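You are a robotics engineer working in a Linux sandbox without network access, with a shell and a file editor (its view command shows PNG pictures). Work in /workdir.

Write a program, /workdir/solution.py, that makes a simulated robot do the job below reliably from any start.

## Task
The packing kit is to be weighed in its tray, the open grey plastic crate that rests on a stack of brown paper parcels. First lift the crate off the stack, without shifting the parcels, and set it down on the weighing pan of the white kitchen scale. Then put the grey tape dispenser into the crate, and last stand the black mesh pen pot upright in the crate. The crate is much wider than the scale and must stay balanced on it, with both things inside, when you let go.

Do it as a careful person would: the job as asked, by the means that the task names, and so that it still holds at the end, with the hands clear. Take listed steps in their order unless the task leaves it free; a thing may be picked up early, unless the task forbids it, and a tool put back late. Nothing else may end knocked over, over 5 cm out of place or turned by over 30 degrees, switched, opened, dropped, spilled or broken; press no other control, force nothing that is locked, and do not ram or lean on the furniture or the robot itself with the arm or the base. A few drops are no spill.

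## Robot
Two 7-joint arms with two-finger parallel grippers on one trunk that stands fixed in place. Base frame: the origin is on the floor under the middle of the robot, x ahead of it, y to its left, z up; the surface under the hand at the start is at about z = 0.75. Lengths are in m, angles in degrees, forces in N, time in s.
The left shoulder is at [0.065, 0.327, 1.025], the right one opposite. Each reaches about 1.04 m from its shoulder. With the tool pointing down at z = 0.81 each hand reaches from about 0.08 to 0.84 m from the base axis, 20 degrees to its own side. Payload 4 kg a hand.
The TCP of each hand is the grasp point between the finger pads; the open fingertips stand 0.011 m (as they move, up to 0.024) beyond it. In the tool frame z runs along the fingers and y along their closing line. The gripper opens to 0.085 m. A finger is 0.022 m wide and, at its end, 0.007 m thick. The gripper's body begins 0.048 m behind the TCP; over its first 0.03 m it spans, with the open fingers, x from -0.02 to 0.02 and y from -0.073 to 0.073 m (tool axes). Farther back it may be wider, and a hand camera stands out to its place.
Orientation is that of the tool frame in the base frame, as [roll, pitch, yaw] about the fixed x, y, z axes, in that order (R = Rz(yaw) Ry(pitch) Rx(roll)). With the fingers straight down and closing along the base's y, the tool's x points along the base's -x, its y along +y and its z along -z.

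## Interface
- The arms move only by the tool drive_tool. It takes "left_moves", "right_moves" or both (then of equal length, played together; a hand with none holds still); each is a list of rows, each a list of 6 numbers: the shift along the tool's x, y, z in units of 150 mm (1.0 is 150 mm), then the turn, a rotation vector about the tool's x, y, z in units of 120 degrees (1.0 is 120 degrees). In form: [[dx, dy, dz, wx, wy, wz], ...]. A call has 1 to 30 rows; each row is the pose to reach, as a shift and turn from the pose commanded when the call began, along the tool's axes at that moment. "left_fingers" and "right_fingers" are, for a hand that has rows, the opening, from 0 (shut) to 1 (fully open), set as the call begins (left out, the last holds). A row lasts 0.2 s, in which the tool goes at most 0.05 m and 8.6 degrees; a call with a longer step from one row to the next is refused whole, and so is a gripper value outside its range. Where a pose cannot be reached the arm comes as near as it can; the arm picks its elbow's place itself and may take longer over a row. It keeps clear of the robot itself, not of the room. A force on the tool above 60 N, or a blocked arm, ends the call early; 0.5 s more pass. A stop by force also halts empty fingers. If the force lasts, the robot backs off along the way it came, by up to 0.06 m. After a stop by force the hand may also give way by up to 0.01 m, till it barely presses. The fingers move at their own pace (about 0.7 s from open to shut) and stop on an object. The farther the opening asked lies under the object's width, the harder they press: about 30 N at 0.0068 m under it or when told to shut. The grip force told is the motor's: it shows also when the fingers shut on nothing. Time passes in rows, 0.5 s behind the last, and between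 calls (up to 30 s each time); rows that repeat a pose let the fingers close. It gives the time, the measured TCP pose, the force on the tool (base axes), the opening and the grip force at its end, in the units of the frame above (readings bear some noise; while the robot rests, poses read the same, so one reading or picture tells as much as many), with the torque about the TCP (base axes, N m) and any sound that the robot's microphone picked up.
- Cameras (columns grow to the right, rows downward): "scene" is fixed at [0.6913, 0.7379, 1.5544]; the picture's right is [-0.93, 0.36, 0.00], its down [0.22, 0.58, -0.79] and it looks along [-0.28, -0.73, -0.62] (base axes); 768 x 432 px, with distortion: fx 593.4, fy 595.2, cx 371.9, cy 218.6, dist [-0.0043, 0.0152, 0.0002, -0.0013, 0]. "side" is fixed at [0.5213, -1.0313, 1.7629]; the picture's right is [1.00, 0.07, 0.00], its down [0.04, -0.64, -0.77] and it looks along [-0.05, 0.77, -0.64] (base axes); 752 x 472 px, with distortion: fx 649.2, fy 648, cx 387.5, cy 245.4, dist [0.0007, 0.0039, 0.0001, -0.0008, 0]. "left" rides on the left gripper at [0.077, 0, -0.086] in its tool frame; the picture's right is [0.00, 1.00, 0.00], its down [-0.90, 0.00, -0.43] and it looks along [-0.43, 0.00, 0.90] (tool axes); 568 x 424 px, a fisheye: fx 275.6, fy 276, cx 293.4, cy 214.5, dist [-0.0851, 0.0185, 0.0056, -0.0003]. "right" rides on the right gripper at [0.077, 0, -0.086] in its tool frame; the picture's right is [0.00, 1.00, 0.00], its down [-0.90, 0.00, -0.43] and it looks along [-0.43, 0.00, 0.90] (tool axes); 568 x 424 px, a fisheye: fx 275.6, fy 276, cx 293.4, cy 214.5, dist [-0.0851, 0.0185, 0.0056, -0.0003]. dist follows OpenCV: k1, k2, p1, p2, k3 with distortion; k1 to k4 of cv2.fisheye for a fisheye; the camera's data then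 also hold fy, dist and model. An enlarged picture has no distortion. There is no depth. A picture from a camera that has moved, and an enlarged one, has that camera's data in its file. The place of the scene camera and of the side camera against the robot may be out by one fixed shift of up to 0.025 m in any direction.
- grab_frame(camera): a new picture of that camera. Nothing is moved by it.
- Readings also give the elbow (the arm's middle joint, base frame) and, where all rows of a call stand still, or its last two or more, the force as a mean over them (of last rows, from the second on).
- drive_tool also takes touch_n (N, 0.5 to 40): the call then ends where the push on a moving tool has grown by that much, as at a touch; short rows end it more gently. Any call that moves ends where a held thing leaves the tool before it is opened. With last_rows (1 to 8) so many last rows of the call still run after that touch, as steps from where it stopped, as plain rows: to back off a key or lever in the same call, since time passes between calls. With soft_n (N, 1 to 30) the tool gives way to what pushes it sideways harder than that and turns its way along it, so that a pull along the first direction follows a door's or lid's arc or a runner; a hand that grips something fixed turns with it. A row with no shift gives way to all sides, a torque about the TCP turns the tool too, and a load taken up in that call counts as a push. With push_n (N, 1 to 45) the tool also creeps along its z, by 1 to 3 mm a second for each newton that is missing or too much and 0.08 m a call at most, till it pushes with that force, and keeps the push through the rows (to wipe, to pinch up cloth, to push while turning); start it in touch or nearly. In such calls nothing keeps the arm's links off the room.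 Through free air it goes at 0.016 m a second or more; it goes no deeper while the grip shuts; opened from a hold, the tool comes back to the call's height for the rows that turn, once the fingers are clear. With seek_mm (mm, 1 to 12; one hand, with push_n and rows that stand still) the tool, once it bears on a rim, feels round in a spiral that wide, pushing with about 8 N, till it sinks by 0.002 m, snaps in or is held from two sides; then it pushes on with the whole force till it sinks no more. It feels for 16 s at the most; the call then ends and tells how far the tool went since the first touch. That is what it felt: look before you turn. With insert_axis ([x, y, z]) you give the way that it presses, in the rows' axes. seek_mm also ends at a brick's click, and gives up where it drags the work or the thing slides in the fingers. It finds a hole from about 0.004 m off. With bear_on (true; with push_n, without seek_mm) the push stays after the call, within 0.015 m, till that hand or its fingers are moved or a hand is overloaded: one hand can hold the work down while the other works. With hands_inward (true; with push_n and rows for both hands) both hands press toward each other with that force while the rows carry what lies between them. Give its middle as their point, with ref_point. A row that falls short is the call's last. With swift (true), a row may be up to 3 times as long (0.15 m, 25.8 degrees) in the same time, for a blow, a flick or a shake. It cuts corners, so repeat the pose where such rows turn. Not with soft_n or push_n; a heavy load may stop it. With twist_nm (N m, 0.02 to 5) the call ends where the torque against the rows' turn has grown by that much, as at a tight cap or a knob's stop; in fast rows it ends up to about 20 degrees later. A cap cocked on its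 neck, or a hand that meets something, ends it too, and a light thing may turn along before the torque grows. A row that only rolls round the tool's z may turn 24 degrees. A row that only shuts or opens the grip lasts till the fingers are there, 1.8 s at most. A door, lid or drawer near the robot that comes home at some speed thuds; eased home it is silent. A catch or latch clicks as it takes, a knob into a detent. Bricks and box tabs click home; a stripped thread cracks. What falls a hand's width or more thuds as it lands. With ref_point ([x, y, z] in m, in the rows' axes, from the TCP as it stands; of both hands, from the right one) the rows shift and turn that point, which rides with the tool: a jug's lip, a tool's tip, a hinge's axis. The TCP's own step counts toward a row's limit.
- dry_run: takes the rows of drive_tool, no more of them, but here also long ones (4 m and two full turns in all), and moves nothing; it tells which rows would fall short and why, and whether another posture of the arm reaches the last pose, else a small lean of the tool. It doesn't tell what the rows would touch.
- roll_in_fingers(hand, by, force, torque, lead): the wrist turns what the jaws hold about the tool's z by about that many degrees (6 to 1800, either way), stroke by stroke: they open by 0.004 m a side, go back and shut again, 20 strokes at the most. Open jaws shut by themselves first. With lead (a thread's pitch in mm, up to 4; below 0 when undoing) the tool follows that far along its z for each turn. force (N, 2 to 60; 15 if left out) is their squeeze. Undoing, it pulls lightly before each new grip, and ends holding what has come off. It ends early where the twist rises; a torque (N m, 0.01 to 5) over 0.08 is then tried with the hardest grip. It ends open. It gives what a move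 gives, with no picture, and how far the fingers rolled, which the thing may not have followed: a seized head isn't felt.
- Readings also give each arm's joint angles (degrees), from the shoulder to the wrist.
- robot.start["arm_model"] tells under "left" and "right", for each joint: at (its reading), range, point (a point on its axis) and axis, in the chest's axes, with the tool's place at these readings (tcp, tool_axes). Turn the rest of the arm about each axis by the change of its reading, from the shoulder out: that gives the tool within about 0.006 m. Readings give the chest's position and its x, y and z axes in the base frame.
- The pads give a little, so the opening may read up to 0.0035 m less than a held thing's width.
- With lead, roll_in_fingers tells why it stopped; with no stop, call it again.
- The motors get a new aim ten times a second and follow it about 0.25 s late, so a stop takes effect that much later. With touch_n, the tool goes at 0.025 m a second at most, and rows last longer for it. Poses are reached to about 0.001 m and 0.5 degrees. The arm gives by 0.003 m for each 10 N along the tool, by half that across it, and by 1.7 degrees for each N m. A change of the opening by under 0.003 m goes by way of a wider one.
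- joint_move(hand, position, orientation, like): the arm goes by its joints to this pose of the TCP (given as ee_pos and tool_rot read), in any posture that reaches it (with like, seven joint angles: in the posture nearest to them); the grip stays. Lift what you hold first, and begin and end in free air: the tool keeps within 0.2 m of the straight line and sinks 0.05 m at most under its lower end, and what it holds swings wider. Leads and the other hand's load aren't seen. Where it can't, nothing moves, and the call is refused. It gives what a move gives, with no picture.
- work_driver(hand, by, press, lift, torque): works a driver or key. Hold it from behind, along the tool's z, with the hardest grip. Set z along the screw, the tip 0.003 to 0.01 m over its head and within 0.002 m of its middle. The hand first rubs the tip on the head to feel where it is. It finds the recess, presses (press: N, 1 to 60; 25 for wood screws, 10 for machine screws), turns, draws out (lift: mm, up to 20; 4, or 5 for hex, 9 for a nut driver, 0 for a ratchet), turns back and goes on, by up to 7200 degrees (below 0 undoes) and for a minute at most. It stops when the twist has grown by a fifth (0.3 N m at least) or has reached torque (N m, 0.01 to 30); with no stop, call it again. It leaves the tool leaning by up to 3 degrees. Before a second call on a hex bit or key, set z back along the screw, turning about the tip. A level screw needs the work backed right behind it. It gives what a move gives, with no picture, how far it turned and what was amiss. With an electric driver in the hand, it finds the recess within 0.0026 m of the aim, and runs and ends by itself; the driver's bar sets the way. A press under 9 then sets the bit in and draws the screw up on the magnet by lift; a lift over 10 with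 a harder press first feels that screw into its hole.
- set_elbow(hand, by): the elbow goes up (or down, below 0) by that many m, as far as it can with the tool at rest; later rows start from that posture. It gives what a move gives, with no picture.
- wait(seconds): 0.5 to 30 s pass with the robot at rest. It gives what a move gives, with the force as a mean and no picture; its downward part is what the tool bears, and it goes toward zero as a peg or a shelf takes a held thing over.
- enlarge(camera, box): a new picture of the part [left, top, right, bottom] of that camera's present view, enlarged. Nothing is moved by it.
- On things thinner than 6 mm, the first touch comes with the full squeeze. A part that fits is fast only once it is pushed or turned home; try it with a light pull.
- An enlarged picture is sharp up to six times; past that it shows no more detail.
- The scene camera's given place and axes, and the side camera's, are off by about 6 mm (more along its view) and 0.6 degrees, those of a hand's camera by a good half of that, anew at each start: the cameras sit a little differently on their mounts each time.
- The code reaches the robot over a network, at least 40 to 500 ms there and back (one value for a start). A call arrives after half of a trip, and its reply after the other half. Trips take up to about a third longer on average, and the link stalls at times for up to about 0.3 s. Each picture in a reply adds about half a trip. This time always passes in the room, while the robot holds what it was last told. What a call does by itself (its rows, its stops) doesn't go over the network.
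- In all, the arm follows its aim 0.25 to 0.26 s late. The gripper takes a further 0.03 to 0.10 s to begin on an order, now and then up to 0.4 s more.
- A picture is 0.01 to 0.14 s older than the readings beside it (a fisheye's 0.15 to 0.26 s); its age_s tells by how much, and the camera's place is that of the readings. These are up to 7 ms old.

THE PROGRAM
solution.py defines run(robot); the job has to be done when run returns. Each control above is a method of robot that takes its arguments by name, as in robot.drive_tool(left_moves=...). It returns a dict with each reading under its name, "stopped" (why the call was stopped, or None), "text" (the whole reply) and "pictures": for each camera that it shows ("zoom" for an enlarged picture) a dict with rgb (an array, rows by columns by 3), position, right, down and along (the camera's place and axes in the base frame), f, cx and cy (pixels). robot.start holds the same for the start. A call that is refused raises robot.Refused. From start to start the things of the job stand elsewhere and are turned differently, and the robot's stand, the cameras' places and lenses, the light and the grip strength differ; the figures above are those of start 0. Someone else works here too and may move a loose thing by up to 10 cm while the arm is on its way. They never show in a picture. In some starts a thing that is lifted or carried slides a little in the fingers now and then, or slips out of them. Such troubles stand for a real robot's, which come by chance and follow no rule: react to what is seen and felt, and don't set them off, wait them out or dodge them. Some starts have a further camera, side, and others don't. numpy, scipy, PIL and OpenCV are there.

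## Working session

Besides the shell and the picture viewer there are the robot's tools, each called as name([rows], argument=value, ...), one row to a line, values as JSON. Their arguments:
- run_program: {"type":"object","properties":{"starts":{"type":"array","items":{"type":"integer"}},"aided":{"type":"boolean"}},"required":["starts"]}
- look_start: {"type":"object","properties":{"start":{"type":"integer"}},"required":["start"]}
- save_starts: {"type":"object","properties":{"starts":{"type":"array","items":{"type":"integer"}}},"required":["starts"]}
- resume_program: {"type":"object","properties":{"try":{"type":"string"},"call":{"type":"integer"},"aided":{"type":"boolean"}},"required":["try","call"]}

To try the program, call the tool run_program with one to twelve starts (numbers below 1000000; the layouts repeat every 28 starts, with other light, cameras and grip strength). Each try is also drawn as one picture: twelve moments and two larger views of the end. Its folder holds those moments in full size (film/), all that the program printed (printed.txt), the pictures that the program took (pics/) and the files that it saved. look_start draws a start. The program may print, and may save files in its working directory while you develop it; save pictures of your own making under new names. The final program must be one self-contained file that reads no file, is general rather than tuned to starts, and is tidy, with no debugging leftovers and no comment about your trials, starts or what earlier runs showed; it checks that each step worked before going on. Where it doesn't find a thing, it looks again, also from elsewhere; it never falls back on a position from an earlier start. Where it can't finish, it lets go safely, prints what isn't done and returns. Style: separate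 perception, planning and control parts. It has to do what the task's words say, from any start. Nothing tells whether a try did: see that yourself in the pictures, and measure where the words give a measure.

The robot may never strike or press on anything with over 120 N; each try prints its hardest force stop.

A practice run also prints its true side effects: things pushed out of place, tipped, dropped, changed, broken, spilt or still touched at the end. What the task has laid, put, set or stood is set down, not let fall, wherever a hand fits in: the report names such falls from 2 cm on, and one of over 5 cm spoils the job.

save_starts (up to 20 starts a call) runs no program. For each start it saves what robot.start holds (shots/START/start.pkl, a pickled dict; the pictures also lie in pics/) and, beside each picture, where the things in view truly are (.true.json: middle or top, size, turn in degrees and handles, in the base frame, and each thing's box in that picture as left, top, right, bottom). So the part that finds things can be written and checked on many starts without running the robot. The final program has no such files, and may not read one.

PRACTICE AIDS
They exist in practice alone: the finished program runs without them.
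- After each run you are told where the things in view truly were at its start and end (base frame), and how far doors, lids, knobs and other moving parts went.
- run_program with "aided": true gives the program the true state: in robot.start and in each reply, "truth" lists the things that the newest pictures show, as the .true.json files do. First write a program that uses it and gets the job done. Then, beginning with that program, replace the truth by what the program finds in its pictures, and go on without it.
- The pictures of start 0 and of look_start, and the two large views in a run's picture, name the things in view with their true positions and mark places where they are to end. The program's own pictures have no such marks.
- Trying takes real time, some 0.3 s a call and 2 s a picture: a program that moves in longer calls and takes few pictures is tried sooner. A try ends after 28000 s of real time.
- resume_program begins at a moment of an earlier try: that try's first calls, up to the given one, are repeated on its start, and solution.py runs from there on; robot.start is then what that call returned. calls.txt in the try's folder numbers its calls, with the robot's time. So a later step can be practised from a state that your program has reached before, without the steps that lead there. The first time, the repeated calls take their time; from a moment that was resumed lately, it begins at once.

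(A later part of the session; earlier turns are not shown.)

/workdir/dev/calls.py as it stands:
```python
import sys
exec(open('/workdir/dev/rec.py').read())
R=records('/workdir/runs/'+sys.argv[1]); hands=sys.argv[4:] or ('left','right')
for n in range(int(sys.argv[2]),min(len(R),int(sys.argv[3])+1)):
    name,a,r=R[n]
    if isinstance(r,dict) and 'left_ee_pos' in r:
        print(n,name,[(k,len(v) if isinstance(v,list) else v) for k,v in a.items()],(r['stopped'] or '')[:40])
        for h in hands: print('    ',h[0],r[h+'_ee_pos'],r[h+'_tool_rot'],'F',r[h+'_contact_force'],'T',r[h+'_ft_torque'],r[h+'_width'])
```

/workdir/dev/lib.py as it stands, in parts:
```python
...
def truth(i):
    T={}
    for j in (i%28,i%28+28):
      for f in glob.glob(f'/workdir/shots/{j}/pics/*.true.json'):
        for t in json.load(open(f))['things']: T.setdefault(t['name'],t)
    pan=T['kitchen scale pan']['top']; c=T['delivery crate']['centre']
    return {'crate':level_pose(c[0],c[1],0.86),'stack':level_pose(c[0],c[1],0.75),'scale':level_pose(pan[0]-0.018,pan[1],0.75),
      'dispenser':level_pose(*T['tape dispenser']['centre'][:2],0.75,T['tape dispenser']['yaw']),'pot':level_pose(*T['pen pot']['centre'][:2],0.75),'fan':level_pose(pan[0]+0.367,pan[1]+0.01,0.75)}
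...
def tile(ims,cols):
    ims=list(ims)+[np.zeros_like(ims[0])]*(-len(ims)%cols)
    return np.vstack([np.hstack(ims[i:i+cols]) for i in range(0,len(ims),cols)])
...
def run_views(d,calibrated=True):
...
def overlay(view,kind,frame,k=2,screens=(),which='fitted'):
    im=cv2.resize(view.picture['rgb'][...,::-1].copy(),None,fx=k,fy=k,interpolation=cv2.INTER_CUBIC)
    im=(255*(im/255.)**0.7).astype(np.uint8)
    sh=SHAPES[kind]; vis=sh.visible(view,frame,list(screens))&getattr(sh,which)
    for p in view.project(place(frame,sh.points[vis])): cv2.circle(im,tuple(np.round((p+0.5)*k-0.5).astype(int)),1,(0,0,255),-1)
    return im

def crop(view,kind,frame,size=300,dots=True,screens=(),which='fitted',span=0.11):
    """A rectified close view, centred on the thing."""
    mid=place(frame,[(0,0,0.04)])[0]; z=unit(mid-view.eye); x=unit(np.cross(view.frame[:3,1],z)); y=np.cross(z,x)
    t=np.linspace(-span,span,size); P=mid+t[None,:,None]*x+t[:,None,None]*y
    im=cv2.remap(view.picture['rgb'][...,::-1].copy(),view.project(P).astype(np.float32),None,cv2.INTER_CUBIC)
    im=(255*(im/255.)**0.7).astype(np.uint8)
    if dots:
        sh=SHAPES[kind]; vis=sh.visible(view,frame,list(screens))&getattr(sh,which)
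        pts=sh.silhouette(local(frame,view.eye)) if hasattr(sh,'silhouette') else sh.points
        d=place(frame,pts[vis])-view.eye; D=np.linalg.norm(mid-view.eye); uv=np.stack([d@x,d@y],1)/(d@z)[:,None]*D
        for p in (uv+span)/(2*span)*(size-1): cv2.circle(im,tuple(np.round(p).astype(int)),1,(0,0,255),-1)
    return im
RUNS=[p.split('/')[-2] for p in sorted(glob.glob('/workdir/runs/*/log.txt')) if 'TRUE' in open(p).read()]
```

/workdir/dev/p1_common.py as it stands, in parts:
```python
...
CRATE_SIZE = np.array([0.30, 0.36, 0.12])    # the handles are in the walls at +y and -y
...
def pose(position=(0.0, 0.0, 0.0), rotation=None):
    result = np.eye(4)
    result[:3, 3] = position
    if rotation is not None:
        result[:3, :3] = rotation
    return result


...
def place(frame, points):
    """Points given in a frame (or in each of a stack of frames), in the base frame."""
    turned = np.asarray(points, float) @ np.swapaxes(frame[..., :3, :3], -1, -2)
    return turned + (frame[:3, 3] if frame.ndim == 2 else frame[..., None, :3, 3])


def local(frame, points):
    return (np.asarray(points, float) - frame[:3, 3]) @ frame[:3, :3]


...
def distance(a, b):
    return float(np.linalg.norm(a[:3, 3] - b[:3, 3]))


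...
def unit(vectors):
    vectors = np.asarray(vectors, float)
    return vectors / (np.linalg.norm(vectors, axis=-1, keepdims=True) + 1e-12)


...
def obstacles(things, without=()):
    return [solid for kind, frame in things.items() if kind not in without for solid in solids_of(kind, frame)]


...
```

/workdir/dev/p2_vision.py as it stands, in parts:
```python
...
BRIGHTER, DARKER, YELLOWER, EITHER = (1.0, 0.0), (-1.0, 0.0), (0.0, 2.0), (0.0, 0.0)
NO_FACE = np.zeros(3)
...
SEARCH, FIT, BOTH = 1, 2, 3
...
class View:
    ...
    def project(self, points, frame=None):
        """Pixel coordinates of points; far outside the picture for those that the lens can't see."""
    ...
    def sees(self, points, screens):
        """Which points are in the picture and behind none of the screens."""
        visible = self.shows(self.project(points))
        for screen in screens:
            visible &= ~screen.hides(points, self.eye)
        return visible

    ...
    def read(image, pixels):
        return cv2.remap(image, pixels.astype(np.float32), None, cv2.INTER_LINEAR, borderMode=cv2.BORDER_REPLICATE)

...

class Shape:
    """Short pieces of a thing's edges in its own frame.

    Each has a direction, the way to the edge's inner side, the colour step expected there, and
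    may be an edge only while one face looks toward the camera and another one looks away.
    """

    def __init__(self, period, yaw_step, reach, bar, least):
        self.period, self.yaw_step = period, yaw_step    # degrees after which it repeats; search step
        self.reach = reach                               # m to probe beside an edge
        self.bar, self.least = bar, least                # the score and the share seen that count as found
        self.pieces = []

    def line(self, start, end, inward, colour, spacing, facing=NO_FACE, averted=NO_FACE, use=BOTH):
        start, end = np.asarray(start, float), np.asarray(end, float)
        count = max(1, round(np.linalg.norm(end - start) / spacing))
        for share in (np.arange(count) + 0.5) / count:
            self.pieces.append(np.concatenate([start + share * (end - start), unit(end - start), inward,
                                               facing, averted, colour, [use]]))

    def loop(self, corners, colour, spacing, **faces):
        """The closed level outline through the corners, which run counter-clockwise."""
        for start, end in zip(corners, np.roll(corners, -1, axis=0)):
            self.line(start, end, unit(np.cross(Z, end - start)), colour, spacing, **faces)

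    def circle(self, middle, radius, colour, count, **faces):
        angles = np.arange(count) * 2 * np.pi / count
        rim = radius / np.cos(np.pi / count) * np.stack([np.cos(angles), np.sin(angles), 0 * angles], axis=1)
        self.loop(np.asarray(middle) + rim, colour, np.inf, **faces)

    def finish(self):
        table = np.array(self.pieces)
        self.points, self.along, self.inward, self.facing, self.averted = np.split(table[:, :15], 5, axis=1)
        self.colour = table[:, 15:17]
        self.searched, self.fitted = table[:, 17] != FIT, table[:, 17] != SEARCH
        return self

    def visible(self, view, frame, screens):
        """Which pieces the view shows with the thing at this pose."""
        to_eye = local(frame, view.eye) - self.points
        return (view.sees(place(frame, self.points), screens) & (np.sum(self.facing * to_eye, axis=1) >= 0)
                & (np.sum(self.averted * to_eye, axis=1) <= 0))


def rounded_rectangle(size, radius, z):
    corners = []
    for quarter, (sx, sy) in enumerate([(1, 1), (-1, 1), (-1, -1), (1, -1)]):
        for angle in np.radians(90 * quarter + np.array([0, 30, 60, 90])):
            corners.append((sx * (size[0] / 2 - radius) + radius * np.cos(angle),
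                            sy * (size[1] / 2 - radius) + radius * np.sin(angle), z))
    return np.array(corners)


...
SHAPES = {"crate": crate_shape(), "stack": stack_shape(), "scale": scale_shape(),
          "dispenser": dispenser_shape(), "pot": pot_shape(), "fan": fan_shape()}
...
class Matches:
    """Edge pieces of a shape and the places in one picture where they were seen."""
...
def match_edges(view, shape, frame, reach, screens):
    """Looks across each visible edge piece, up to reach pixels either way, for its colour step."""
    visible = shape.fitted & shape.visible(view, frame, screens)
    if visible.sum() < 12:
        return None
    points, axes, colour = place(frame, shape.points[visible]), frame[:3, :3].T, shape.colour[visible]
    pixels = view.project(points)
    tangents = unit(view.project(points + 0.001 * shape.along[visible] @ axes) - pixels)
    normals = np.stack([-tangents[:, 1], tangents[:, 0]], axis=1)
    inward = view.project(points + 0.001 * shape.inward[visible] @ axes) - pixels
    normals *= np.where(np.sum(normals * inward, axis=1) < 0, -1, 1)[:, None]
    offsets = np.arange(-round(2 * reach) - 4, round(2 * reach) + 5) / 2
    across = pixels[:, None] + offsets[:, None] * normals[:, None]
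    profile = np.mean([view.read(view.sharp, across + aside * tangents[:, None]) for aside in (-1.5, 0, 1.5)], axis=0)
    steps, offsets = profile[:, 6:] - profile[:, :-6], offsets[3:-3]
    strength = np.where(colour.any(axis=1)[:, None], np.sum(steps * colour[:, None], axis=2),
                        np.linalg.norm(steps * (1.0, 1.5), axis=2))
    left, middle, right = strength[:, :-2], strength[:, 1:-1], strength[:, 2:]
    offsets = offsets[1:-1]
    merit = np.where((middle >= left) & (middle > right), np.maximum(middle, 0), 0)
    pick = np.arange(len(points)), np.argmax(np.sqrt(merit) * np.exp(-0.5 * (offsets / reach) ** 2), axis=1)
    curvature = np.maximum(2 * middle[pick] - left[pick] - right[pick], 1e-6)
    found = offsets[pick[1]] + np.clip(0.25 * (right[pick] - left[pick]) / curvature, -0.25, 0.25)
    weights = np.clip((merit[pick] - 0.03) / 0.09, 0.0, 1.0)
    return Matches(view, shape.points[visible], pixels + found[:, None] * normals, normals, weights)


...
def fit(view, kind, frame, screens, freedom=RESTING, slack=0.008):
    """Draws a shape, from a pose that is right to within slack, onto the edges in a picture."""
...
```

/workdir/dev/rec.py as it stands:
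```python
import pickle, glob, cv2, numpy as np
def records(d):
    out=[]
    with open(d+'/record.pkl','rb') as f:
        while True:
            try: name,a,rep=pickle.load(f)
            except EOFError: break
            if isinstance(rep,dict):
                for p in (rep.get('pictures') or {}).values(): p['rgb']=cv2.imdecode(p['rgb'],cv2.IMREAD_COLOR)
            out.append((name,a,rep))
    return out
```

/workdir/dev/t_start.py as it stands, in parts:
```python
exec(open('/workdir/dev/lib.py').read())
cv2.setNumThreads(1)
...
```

View /workdir/dev/s1.png

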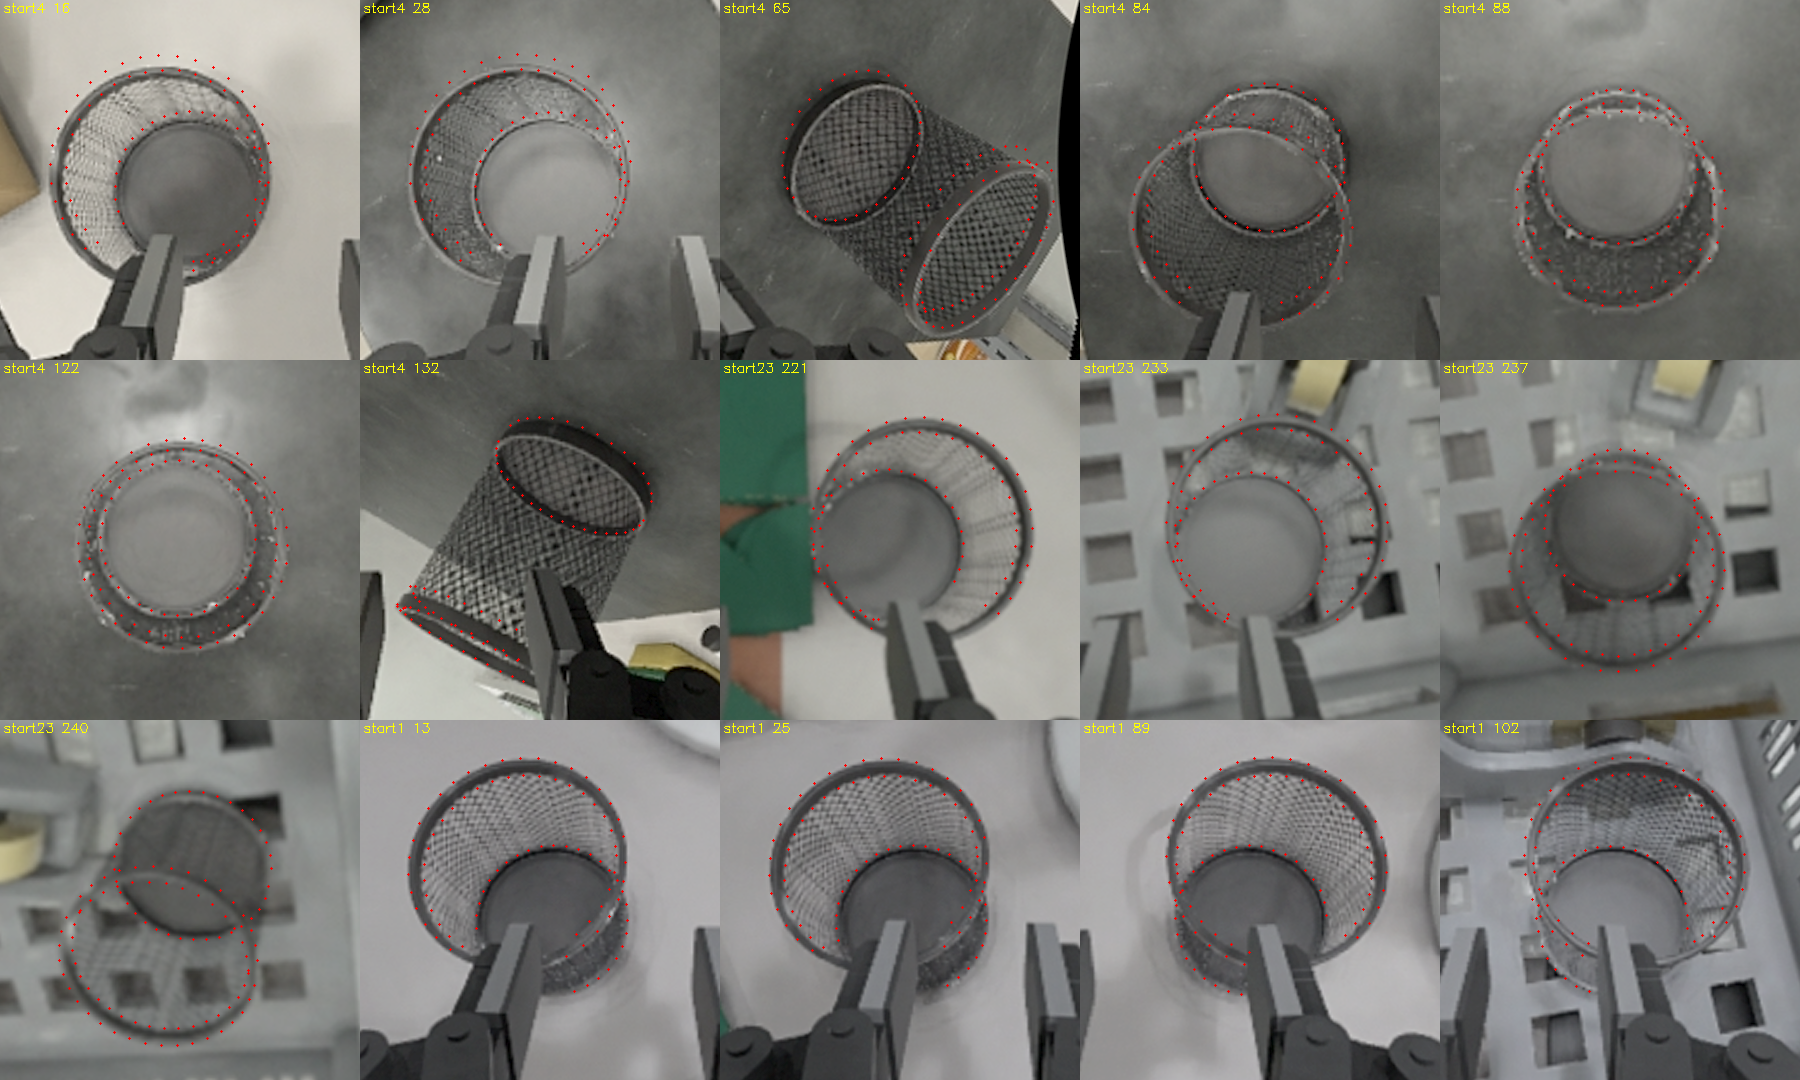

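```bash
cd /workdir; python3 dev/calls.py 009_start21 28 36; sed -n '100,135p' runs/009_start21/log.txt | grep -v recognise | cut -c1-170; python3 dev/calls.py 009_start14 42 44 right;  python3 dev/calls.py 009_start14 55 57 right; grep "TRUE tape" runs/009_start14/log.txt
```

```text
28 drive_tool [('left_moves', 5), ('left_fingers', 0.0), ('right_moves', 5), ('right_fingers', 0.0)] 
     l [0.5097, 0.4747, 0.9756] [-179.9, 0.3, -179.9] F [-0.4, 1.3, -0.2] T [0.02, -0.31, -0.08] 0.0102
     r [0.5092, 0.1248, 0.9759] [-179.8, 10.2, 180.0] F [-0.5, -1.4, 0.6] T [-0.02, -0.21, 0.03] 0.0103
29 drive_tool [('left_moves', 8), ('right_moves', 8)] 
     l [0.5102, 0.4751, 1.0053] [-179.4, 0.6, 180.0] F [0.4, 0.8, 0.2] T [-0.22, -0.13, -0.15] 0.0102
     r [0.5089, 0.1247, 1.0054] [-179.8, 10.4, -180.0] F [0.4, 0.4, -6.3] T [-0.71, 0.1, 0.07] 0.0106
31 drive_tool [('left_moves', 12), ('right_moves', 12)] stopped in row 12 (right hand): the held
     l [0.5396, 0.2618, 1.0139] [178.7, 0.8, -173.0] F [1.3, 0.0, 0.0] T [0.17, 0.02, 0.04] 0.01
     r [0.5823, -0.0844, 1.0067] [178.8, 10.6, -173.2] F [-0.4, -0.1, 0.7] T [0.0, 0.01, 0.02] 0.0001
32 drive_tool [('left_moves', 5), ('left_fingers', 0.44705882352941173), ('right_moves', 5), ('right_fingers', 0.44705882352941173)] 
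     l [0.5394, 0.261, 1.0138] [178.7, 0.8, -173.0] F [0.4, -0.4, 0.5] T [0.01, 0.04, -0.03] 0.0381
     r [0.582, -0.0847, 1.0062] [178.8, 10.6, -173.2] F [0.4, 0.4, -0.1] T [-0.04, 0.0, 0.0] 0.0381
33 drive_tool [('left_moves', 7), ('right_moves', 7)] 
     l [0.5392, 0.2602, 1.0641] [178.7, 0.8, -173.0] F [0.3, 0.5, -0.1] T [0.0, -0.02, -0.06] 0.0381
     r [0.5818, -0.0845, 1.0561] [178.8, 10.6, -173.2] F [0.1, 0.5, -1.0] T [0.02, -0.03, -0.02] 0.0381
35 drive_tool [('right_moves', 21)] 
     l [0.5392, 0.2602, 1.064] [178.7, 0.8, -173.0] F [-0.9, -0.5, 0.1] T [-0.01, 0.02, 0.01] 0.0381
     r [0.2819, -0.4803, 1.1489] [179.8, -0.1, 120.1] F [-1.3, -0.5, 0.3] T [0.05, 0.05, -0.03] 0.0381
[ 30  108.0]    track <view right 30> scale -> <scale (0.5432,-0.1024,0.7500 y0.2 t0.0) 0.95/0.95> 
[ 30  108.0]   confirm <view right 30> scale -> 0.0020 
[ 30  108.0]   plan_berth  -> (0.6114,-0.1034,0.7680 y14.0 t0.0) 
[ 31  111.9]   ! stopped in row 12 (right hand): the held thing left the tool; the commanded pose is now th []
[ 31  111.9]  bring_crate  RAISED Slip('the held thing slipped out of the fingers')
[ 31  111.9] move_crate  RAISED Slip('the held thing slipped out of the fingers')
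[ 31  111.9] recover True
[ 33  116.6] find crate
[ 33  116.6]  spot_in crate -> False 
[ 33  116.6]  look_at 
[ 33  116.6]   rest right
[ 38  126.5]   look left
[ 39  126.5]       TRUE delivery crate [0.56, 0.112, 0.92] -83.0 0
[ 39  126.5]  spot_in crate -> True 1.5s
[ 39  126.5] move_crate 
[ 39  126.5]  plan_berth  -> (0.6114,-0.1034,0.7680 y14.0 t0.0) 
[ 39  126.5]  is_in_the_way dispenser (0.6114,-0.1034,0.7680 y14.0 t0.0) -> False 
[ 39  126.5]  is_in_the_way pot (0.6114,-0.1034,0.7680 y14.0 t0.0) -> False 
[ 41  126.5]  take crate
[ 43  135.7]   look left
[ 44  135.7]    track <view left 44> crate -> <crate (0.5602,0.1118,0.8603 y7.2 t0.3) 0.89/0.65> 
[ 44  135.7]   confirm <view left 44> crate -> 0.0012 1.1s
[ 46  141.2]   check_still_there crate left
[ 46  141.2]    look left
[ 48  143.4]  bring_crate (0.6114,-0.1034,0.7680 y14.0 t0.0)
[ 49  145.6]   look right
[ 50  145.6]       TRUE delivery crate [0.56, 0.113, 0.947] -83.0 0
[ 50  145.6]    track <view right 50> crate -> <crate (0.5614,0.1129,0.8891 y7.3 t0.6) 0.94/0.55> 
[ 50  145.6]   confirm <view right 50> crate -> 0.0022 
[ 50  145.6]   plan_berth  -> (0.6114,-0.1034,0.7680 y14.0 t0.0) 
[ 51  148.2]   look right
[ 52  148.2]       TRUE delivery crate [0.585, 0.004, 0.949] -80.0 0
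[ 52  148.2]    track <view right 52> crate -> <crate (0.5867,0.0025,0.8902 y10.4 t0.3) 0.93/0.54> 
42 drive_tool [('right_moves', 5), ('right_fingers', 0.0)] 
     r [0.4316, -0.5933, 0.7804] [-179.9, -0.1, 107.1] F [-2.2, -2.6, 5.1] T [0.28, -0.08, 0.22] 0.058
43 drive_tool [('right_moves', 28)] stopped in row 10 (right hand): the held
     r [0.4318, -0.5924, 0.8913] [179.9, -0.2, 107.0] F [0.3, 0.2, 0.0] T [-0.01, 0.0, 0.0] 0.0
44 drive_tool [('right_moves', 5), ('right_fingers', 1.0)] 
     r [0.4314, -0.5925, 0.8908] [180.0, -0.3, 107.0] F [-0.2, 0.0, 0.1] T [0.01, -0.02, -0.05] 0.0853
55 drive_tool [('right_moves', 5), ('right_fingers', 0.0)] 
     r [0.4329, -0.5916, 0.7813] [-179.8, 0.1, 106.4] F [0.3, -1.5, 1.4] T [0.37, 0.32, 0.11] 0.0582
56 drive_tool [('right_moves', 28)] stopped in row 22 (right hand): the held
     r [0.4678, -0.4091, 0.9461] [-179.9, 0.6, 105.7] F [0.0, 0.1, 0.3] T [0.05, 0.03, 0.0] 0.0001
57 drive_tool [('right_moves', 5), ('right_fingers', 1.0)] 
     r [0.467, -0.4104, 0.9456] [-179.9, 0.5, 105.6] F [-0.5, -0.1, 0.3] T [-0.01, 0.01, 0.02] 0.0848
[  0    0.0]    TRUE tape dispenser [0.43, -0.588, 0.786] 107.0 0
[ 48  126.7]       TRUE tape dispenser [0.43, -0.587, 0.786] 106.0 0
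[ 61  153.4]       TRUE tape dispenser [0.443, -0.506, 0.786] 103.0 0
[ 86  206.5]       TRUE tape dispenser [0.519, -0.127, 0.816] 105.0 0
```

```bash
cd /workdir; ls runs/009_start21/film runs/009_start21/pics | head -40 | tr '\n' ' '; du -sh runs/009_start21 runs/009_start4; df -h /workdir | tail -1
```

```text
runs/009_start21/film: 00_0s.png 01_16s.png 02_64s.png 03_88s.png 04_112s.png 05_129s.png 06_152s.png 07_172s.png 08_203s.png 09_231s.png 10_273s.png 11_298s.png  runs/009_start21/pics: 000_left.json 000_left.png 000_right.json 000_right.png 000_scene.json 000_scene.png 000_side.json 000_side.png 004_right.json 004_right.png 008_left.json 008_left.png 015_right.json 015_right.png 019_right.json 019_right.png 026_left.json 026_left.png 032_left.json 032_left.png 036_left.json 036_left.png 039_right.json 039_right.png 050_left.json 22M	runs/009_start21
47M	runs/009_start4
/dev/vda        252G  1.9G   80G   3% /
```

```bash
cd /workdir/dev
python3 - <<'EOF'
import re
p='/workdir/dev/p2_vision.py'; s=open(p).read()
old=s[s.index('class Shape:'):s.index('def rounded_rectangle')]
new='''class Shape:
    """Short pieces of a thing's edges in its own frame.

    Each has a direction, the way to the edge's inner side, the colour step expected there, and
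    may be an edge only while one face looks toward the camera and another one looks away.
    A rounded edge is given by the axis and the radius of its bulge.
    """

    def __init__(self, period, yaw_step, reach, bar, least):
        self.period, self.yaw_step = period, yaw_step    # degrees after which it repeats; search step
        self.reach = reach                               # m to probe beside an edge
        self.bar, self.least = bar, least                # the score and the share seen that count as found
        self.pieces = []

    def line(self, start, end, inward, colour, spacing, facing=NO_FACE, averted=NO_FACE, bulge=0.0, use=BOTH):
        start, end = np.asarray(start, float), np.asarray(end, float)
        count = max(1, round(np.linalg.norm(end - start) / spacing))
        for share in (np.arange(count) + 0.5) / count:
            self.pieces.append(np.concatenate([start + share * (end - start), unit(end - start), unit(inward),
                                               facing, averted, colour, [bulge, use]]))

    def chain(self, corners, inward, colour, spacing, **details):
        for start, end in zip(corners, corners[1:]):
            self.line(start, end, inward, colour, spacing, **details)

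    def loop(self, corners, colour, spacing, **details):
        """The closed level outline through the corners, which run counter-clockwise."""
        for start, end in zip(corners, np.roll(corners, -1, axis=0)):
            self.line(start, end, np.cross(Z, end - start), colour, spacing, **details)

    def circle(self, middle, radius, colour, count, **details):
        angles = np.arange(count) * 2 * np.pi / count
        rim = radius / np.cos(np.pi / count) * np.stack([np.cos(angles), np.sin(angles), 0 * angles], axis=1)
        self.loop(np.asarray(middle) + rim, colour, np.inf, **details)

    def finish(self):
        table = np.array(self.pieces)
        self.axes, self.along, self.inward, self.facing, self.averted = np.split(table[:, :15], 5, axis=1)
        self.colour, self.bulge = table[:, 15:17], table[:, 17:18]
        self.searched, self.fitted = table[:, 18] != FIT, table[:, 18] != SEARCH
        self.points = self.axes - self.bulge * self.inward
        return self

    def silhouette(self, eye):
        """Where the pieces are for an eye at this point of the own frame, and the ways to their inner sides."""
        across = np.cross(self.along, eye - self.axes)
        inward = unit(across) * np.sign(np.sum(across * self.inward, axis=1, keepdims=True))
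        nearness = np.minimum(self.bulge ** 2 / np.sum(across ** 2, axis=1, keepdims=True), 0.5)
        return self.axes - self.bulge / np.sqrt(1.0 - nearness) * inward, inward

    def visible(self, view, frame, screens):
        """Which pieces the view shows with the thing at this pose."""
        to_eye = local(frame, view.eye) - self.points
        return (view.sees(place(frame, self.points), screens) & (np.sum(self.facing * to_eye, axis=1) >= 0)
                & (np.sum(self.averted * to_eye, axis=1) <= 0))


'''
s=s.replace(old,new)
s=s.replace('''    points, axes, colour = place(frame, shape.points[visible]), frame[:3, :3].T, shape.colour[visible]
''','''    edges, inward = (part[visible] for part in shape.silhouette(local(frame, view.eye)))
    points, axes, colour = place(frame, edges), frame[:3, :3].T, shape.colour[visible]
''')
s=s.replace("    inward = view.project(points + 0.001 * shape.inward[visible] @ axes) - pixels\n","    inward = view.project(points + 0.001 * inward @ axes) - pixels\n")
s=s.replace("Matches(view, shape.points[visible], ","Matches(view, edges, ")
open(p,'w').write(s)
p='/workdir/dev/lib.py'; s=open(p).read()
s=s.replace("pts=sh.silhouette(local(frame,view.eye)) if hasattr(sh,'silhouette') else sh.points","pts=sh.silhouette(local(frame,view.eye))[0]")
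s=s.replace("view.project(place(frame,sh.points[vis]))","view.project(place(frame,sh.silhouette(local(frame,view.eye))[0][vis]))")
s+='''
def samples(kind,far=0.5,runs=None,per=9):
    """(view, true pose, screens) with the thing well in view."""
    out=[]
    for d in runs or RUNS:
        seen=[]; n=0
        for v in run_views(d):
            f=v.true.get(kind)
            if f is None or distance(v.frame,f)>far: continue
            if kind=='crate' and (v.truth['delivery crate']['tilt'] or min(abs(f[2,3]-0.86),abs(f[2,3]-0.768))>0.002): continue
            scr=obstacles(v.known,without=(kind,))
            if v.sees(place(f,SHAPES[kind].points),scr).mean()<(0.35 if kind=='crate' else 0.6): continue
            rel=local(f,v.eye)
            if any(np.linalg.norm(rel-r)<0.03 and distance(f,g)<0.03 for r,g in seen): continue
            seen.append((rel,f)); v.run=d; del v.soft; out.append((v,f,scr)); n+=1
            if n>=per: break
    return out
def tune(kind,build,P,S,steps,rounds=3,pull=0.03,only=None):
    def value(P):
        SHAPES[kind]=build(P); tot=[]
        for v,f,scr in S:
            s=fit(v,kind,f,scr,slack=0.003); tot.append(s.score-pull*min(distance(s.frame,f)/0.001,5))
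        return np.mean(tot)
    best=value(P); print('start',round(best,4))
    for step in steps:
        for k in only or P:
            for sg in (1,-1):
                moved=False
                while True:
                    Q=dict(P); Q[k]+=sg*step; q=value(Q)
                    if q<=best+1e-4: break
                    P,best,moved=Q,q,True
                if moved: break
        print(step,round(best,4),{k:round(x,4) for k,x in P.items()},flush=True)
    value(P); return P
'''
open(p,'w').write(s)
EOF
cat > t_crate.py <<'EOF'
exec(open('/workdir/dev/lib.py').read())
cv2.setNumThreads(1)
def build(P):
    shape = Shape(period=180, yaw_step=4, reach=0.006, bar=0.6, least=0.3)
    for row in range(-2, 3):
        for column in range(-3, 4):
            middle = np.array([P['px']/2 * row + P['off'], P['py']/3 * column, P['z']])
            for side in (X, Y, -X, -Y):
                edge, across = middle + (P['hx'] if side[0] else P['hy']) * side, 0.008 * np.cross(Z, side)
                shape.line(edge - across, edge + across, -side, EITHER, 0.016, averted=-side - 0.2 * Z)
    for side, across in ((X, Y), (-X, Y), (Y, X), (-Y, X)):
        half = across * (CRATE_SIZE / 2 - 0.02); r=P['r']
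        edge = side * ((P['ex'] if side[0] else P['ey']) - r) + (P['top'] - r) * Z
        shape.line(edge - half, edge + half, -side - Z, EITHER, 0.012, averted=side, bulge=r)
        edge = side * (P['bx'] if side[0] else P['by']) + P['bz'] * Z
        shape.line(edge - half, edge + half, Z - side, EITHER, 0.012, facing=side)
    return shape.finish()
S=samples('crate',0.55,per=6); print(len(S))
P=dict(px=.096,py=.1284,off=-.003,z=.012,hx=.0124,hy=.0124,r=.004,ex=.15,ey=.18,top=.12,bx=.149,by=.179,bz=.001)
P=tune('crate',build,P,S,(0.001,0.0005),pull=0.01)
EOF
cat > t_pot.py <<'EOF'
exec(open('/workdir/dev/lib.py').read())
cv2.setNumThreads(1)
def build(P):
    shape = Shape(period=0, yaw_step=8, reach=0.003, bar=0.55, least=0.2)
    for angle in np.radians(np.arange(0, 360, 10)):
        out = np.array([np.cos(angle), np.sin(angle), 0.0])
        for radius, z, inward, faces in ((P['ro'], P['top'], -out - Z, {"averted": out}), (P['ro2'], P['low'], Z - out, {"facing": out}),
            (P['ri'], P['top2'], out - Z, {"facing": out}), (P['ri2'], P['low2'], out + Z, {"averted": out}),
            (P['rb'], P['zb'], Z - out, {"facing": out}), (P['rb2'], P['zb2'], -out - Z, {"averted": out})):
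            middle, half = radius * out + z * Z, 0.002 * np.cross(Z, out)
            shape.line(middle - half, middle + half, inward, DARKER, np.inf, **faces)
    return shape.finish()
S=[s for s in samples('pot',0.5,per=9) if not(s[0].run=='009_start4' and s[1][0,3]<0.55)]; print(len(S))
P=dict(ro=.040,ro2=.040,ri=.0375,ri2=.0375,top=.098,top2=.098,low=.09,low2=.09,rb=.040,zb=.001,rb2=.040,zb2=.008)
P=tune('pot',build,P,S,(0.001,0.0005),pull=0.01)
EOF
(time python3 t_crate.py) > /tmp/a.txt 2>&1 & (time python3 t_pot.py) > /tmp/b.txt 2>&1; wait; cat /tmp/a.txt /tmp/b.txt | grep -v -E "^$|user|sys"
```

```text
53
start 0.815
0.001 0.8786 {'px': 0.096, 'py': 0.1284, 'off': -0.003, 'z': 0.012, 'hx': 0.0124, 'hy': 0.0124, 'r': 0.0, 'ex': 0.15, 'ey': 0.18, 'top': 0.12, 'bx': 0.148, 'by': 0.18, 'bz': 0.003}
0.0005 0.8816 {'px': 0.096, 'py': 0.1289, 'off': -0.003, 'z': 0.012, 'hx': 0.0124, 'hy': 0.0124, 'r': -0.0005, 'ex': 0.15, 'ey': 0.18, 'top': 0.12, 'bx': 0.148, 'by': 0.18, 'bz': 0.003}
real	2m10.195s
43
start 0.6279
0.001 0.7016 {'ro': 0.04, 'ro2': 0.041, 'ri': 0.0385, 'ri2': 0.0385, 'top': 0.098, 'top2': 0.094, 'low': 0.092, 'low2': 0.09, 'rb': 0.04, 'zb': -0.004, 'rb2': 0.04, 'zb2': 0.009}
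0.0005 0.7198 {'ro': 0.0405, 'ro2': 0.041, 'ri': 0.038, 'ri2': 0.0385, 'top': 0.097, 'top2': 0.0935, 'low': 0.092, 'low2': 0.0905, 'rb': 0.0395, 'zb': -0.0045, 'rb2': 0.04, 'zb2': 0.009}
real	1m45.881s
```

```bash
cd /workdir/dev; cat > t_disp.py <<'EOF'
exec(open('/workdir/dev/lib.py').read())
cv2.setNumThreads(1)
def build(P):
    shape = Shape(period=360, yaw_step=8, reach=0.004, bar=0.55, least=0.25)
    R=P['R']; hub=np.array([P['hx'],0,P['hz']]); cutter=np.array([P['cx'],0,P['cz']])
    roll=[hub+R*np.array([np.cos(a),0,np.sin(a)]) for a in np.radians([100,80,60,40,20])]
    xs=(-0.068,-0.058,-0.045,-0.03,0.0,0.03,0.05,0.066)
    for side in (Y,-Y):
        band=P['w']*side
        shape.line(cutter+band,roll[0]+band,-side,YELLOWER,0.006)
        for a,b in zip(roll,roll[1:]):
            shape.line(a+band,b+band,-side,YELLOWER,0.006,facing=unit(a+b-2*hub),averted=side-0.1*Z)
        if MODE=='body':
            shape.chain([np.array([x,0,P[f'z{i}']])+P['W']*side for i,x in enumerate(xs)],-side-Z,EITHER,0.009,averted=side,bulge=P['b'])
            shape.line(P['Wb']*side+(-0.065,0,P['zb']),P['Wb']*side+(0.065,0,P['zb']),Z-side,EITHER,0.01,facing=side)
    shape.line(cutter-0.008*Y,cutter+0.008*Y,X,YELLOWER,0.003)
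    shape.line(hub-0.008*Y,hub+0.008*Y,-X-0.5*Z,YELLOWER,0.003,bulge=R)
    return shape.finish()
MODE='tape'
S=samples('dispenser',0.5,per=7); print(len(S))
P=dict(R=.031,hx=.026,hz=.041,cx=-.066,cz=.056,w=.0095)
P=tune('dispenser',build,P,S,(0.002,0.001,0.0005),pull=0.02)
MODE='body'; B=dict(W=.026,b=.003,Wb=.029,zb=.003,**{f'z{i}':z for i,z in enumerate((.05,.051,.032,.03,.035,.047,.04,.027))})
P=tune('dispenser',build,{**P,**B},S,(0.002,0.001),pull=0.01,only=list(B))
ims=[crop(v,'dispenser',fit(v,'dispenser',f,scr,slack=0.003).frame,300) for v,f,scr in S[::max(1,len(S)//18)][:18]]
cv2.imwrite('s1.png',tile(ims,6))
EOF
time python3 t_disp.py
```

```text
57
start 0.5824
0.002 0.6795 {'R': 0.035, 'hx': 0.024, 'hz': 0.041, 'cx': -0.068, 'cz': 0.062, 'w': 0.0095}
0.001 0.7184 {'R': 0.034, 'hx': 0.023, 'hz': 0.042, 'cx': -0.066, 'cz': 0.061, 'w': 0.0095}
0.0005 0.7544 {'R': 0.0345, 'hx': 0.023, 'hz': 0.042, 'cx': -0.066, 'cz': 0.061, 'w': 0.01}
start 0.7355
0.002 0.7716 {'R': 0.0345, 'hx': 0.023, 'hz': 0.042, 'cx': -0.066, 'cz': 0.061, 'w': 0.01, 'W': 0.026, 'b': 0.003, 'Wb': 0.033, 'zb': 0.003, 'z0': 0.058, 'z1': 0.045, 'z2': 0.03, 'z3': 0.03, 'z4': 0.037, 'z5': 0.051, 'z6': 0.042, 'z7': 0.031}
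0.001 0.7735 {'R': 0.0345, 'hx': 0.023, 'hz': 0.042, 'cx': -0.066, 'cz': 0.061, 'w': 0.01, 'W': 0.026, 'b': 0.003, 'Wb': 0.033, 'zb': 0.003, 'z0': 0.058, 'z1': 0.046, 'z2': 0.03, 'z3': 0.03, 'z4': 0.036, 'z5': 0.051, 'z6': 0.042, 'z7': 0.031}
real	2m25.371s
user	2m24.977s
sys	0m0.540s
```

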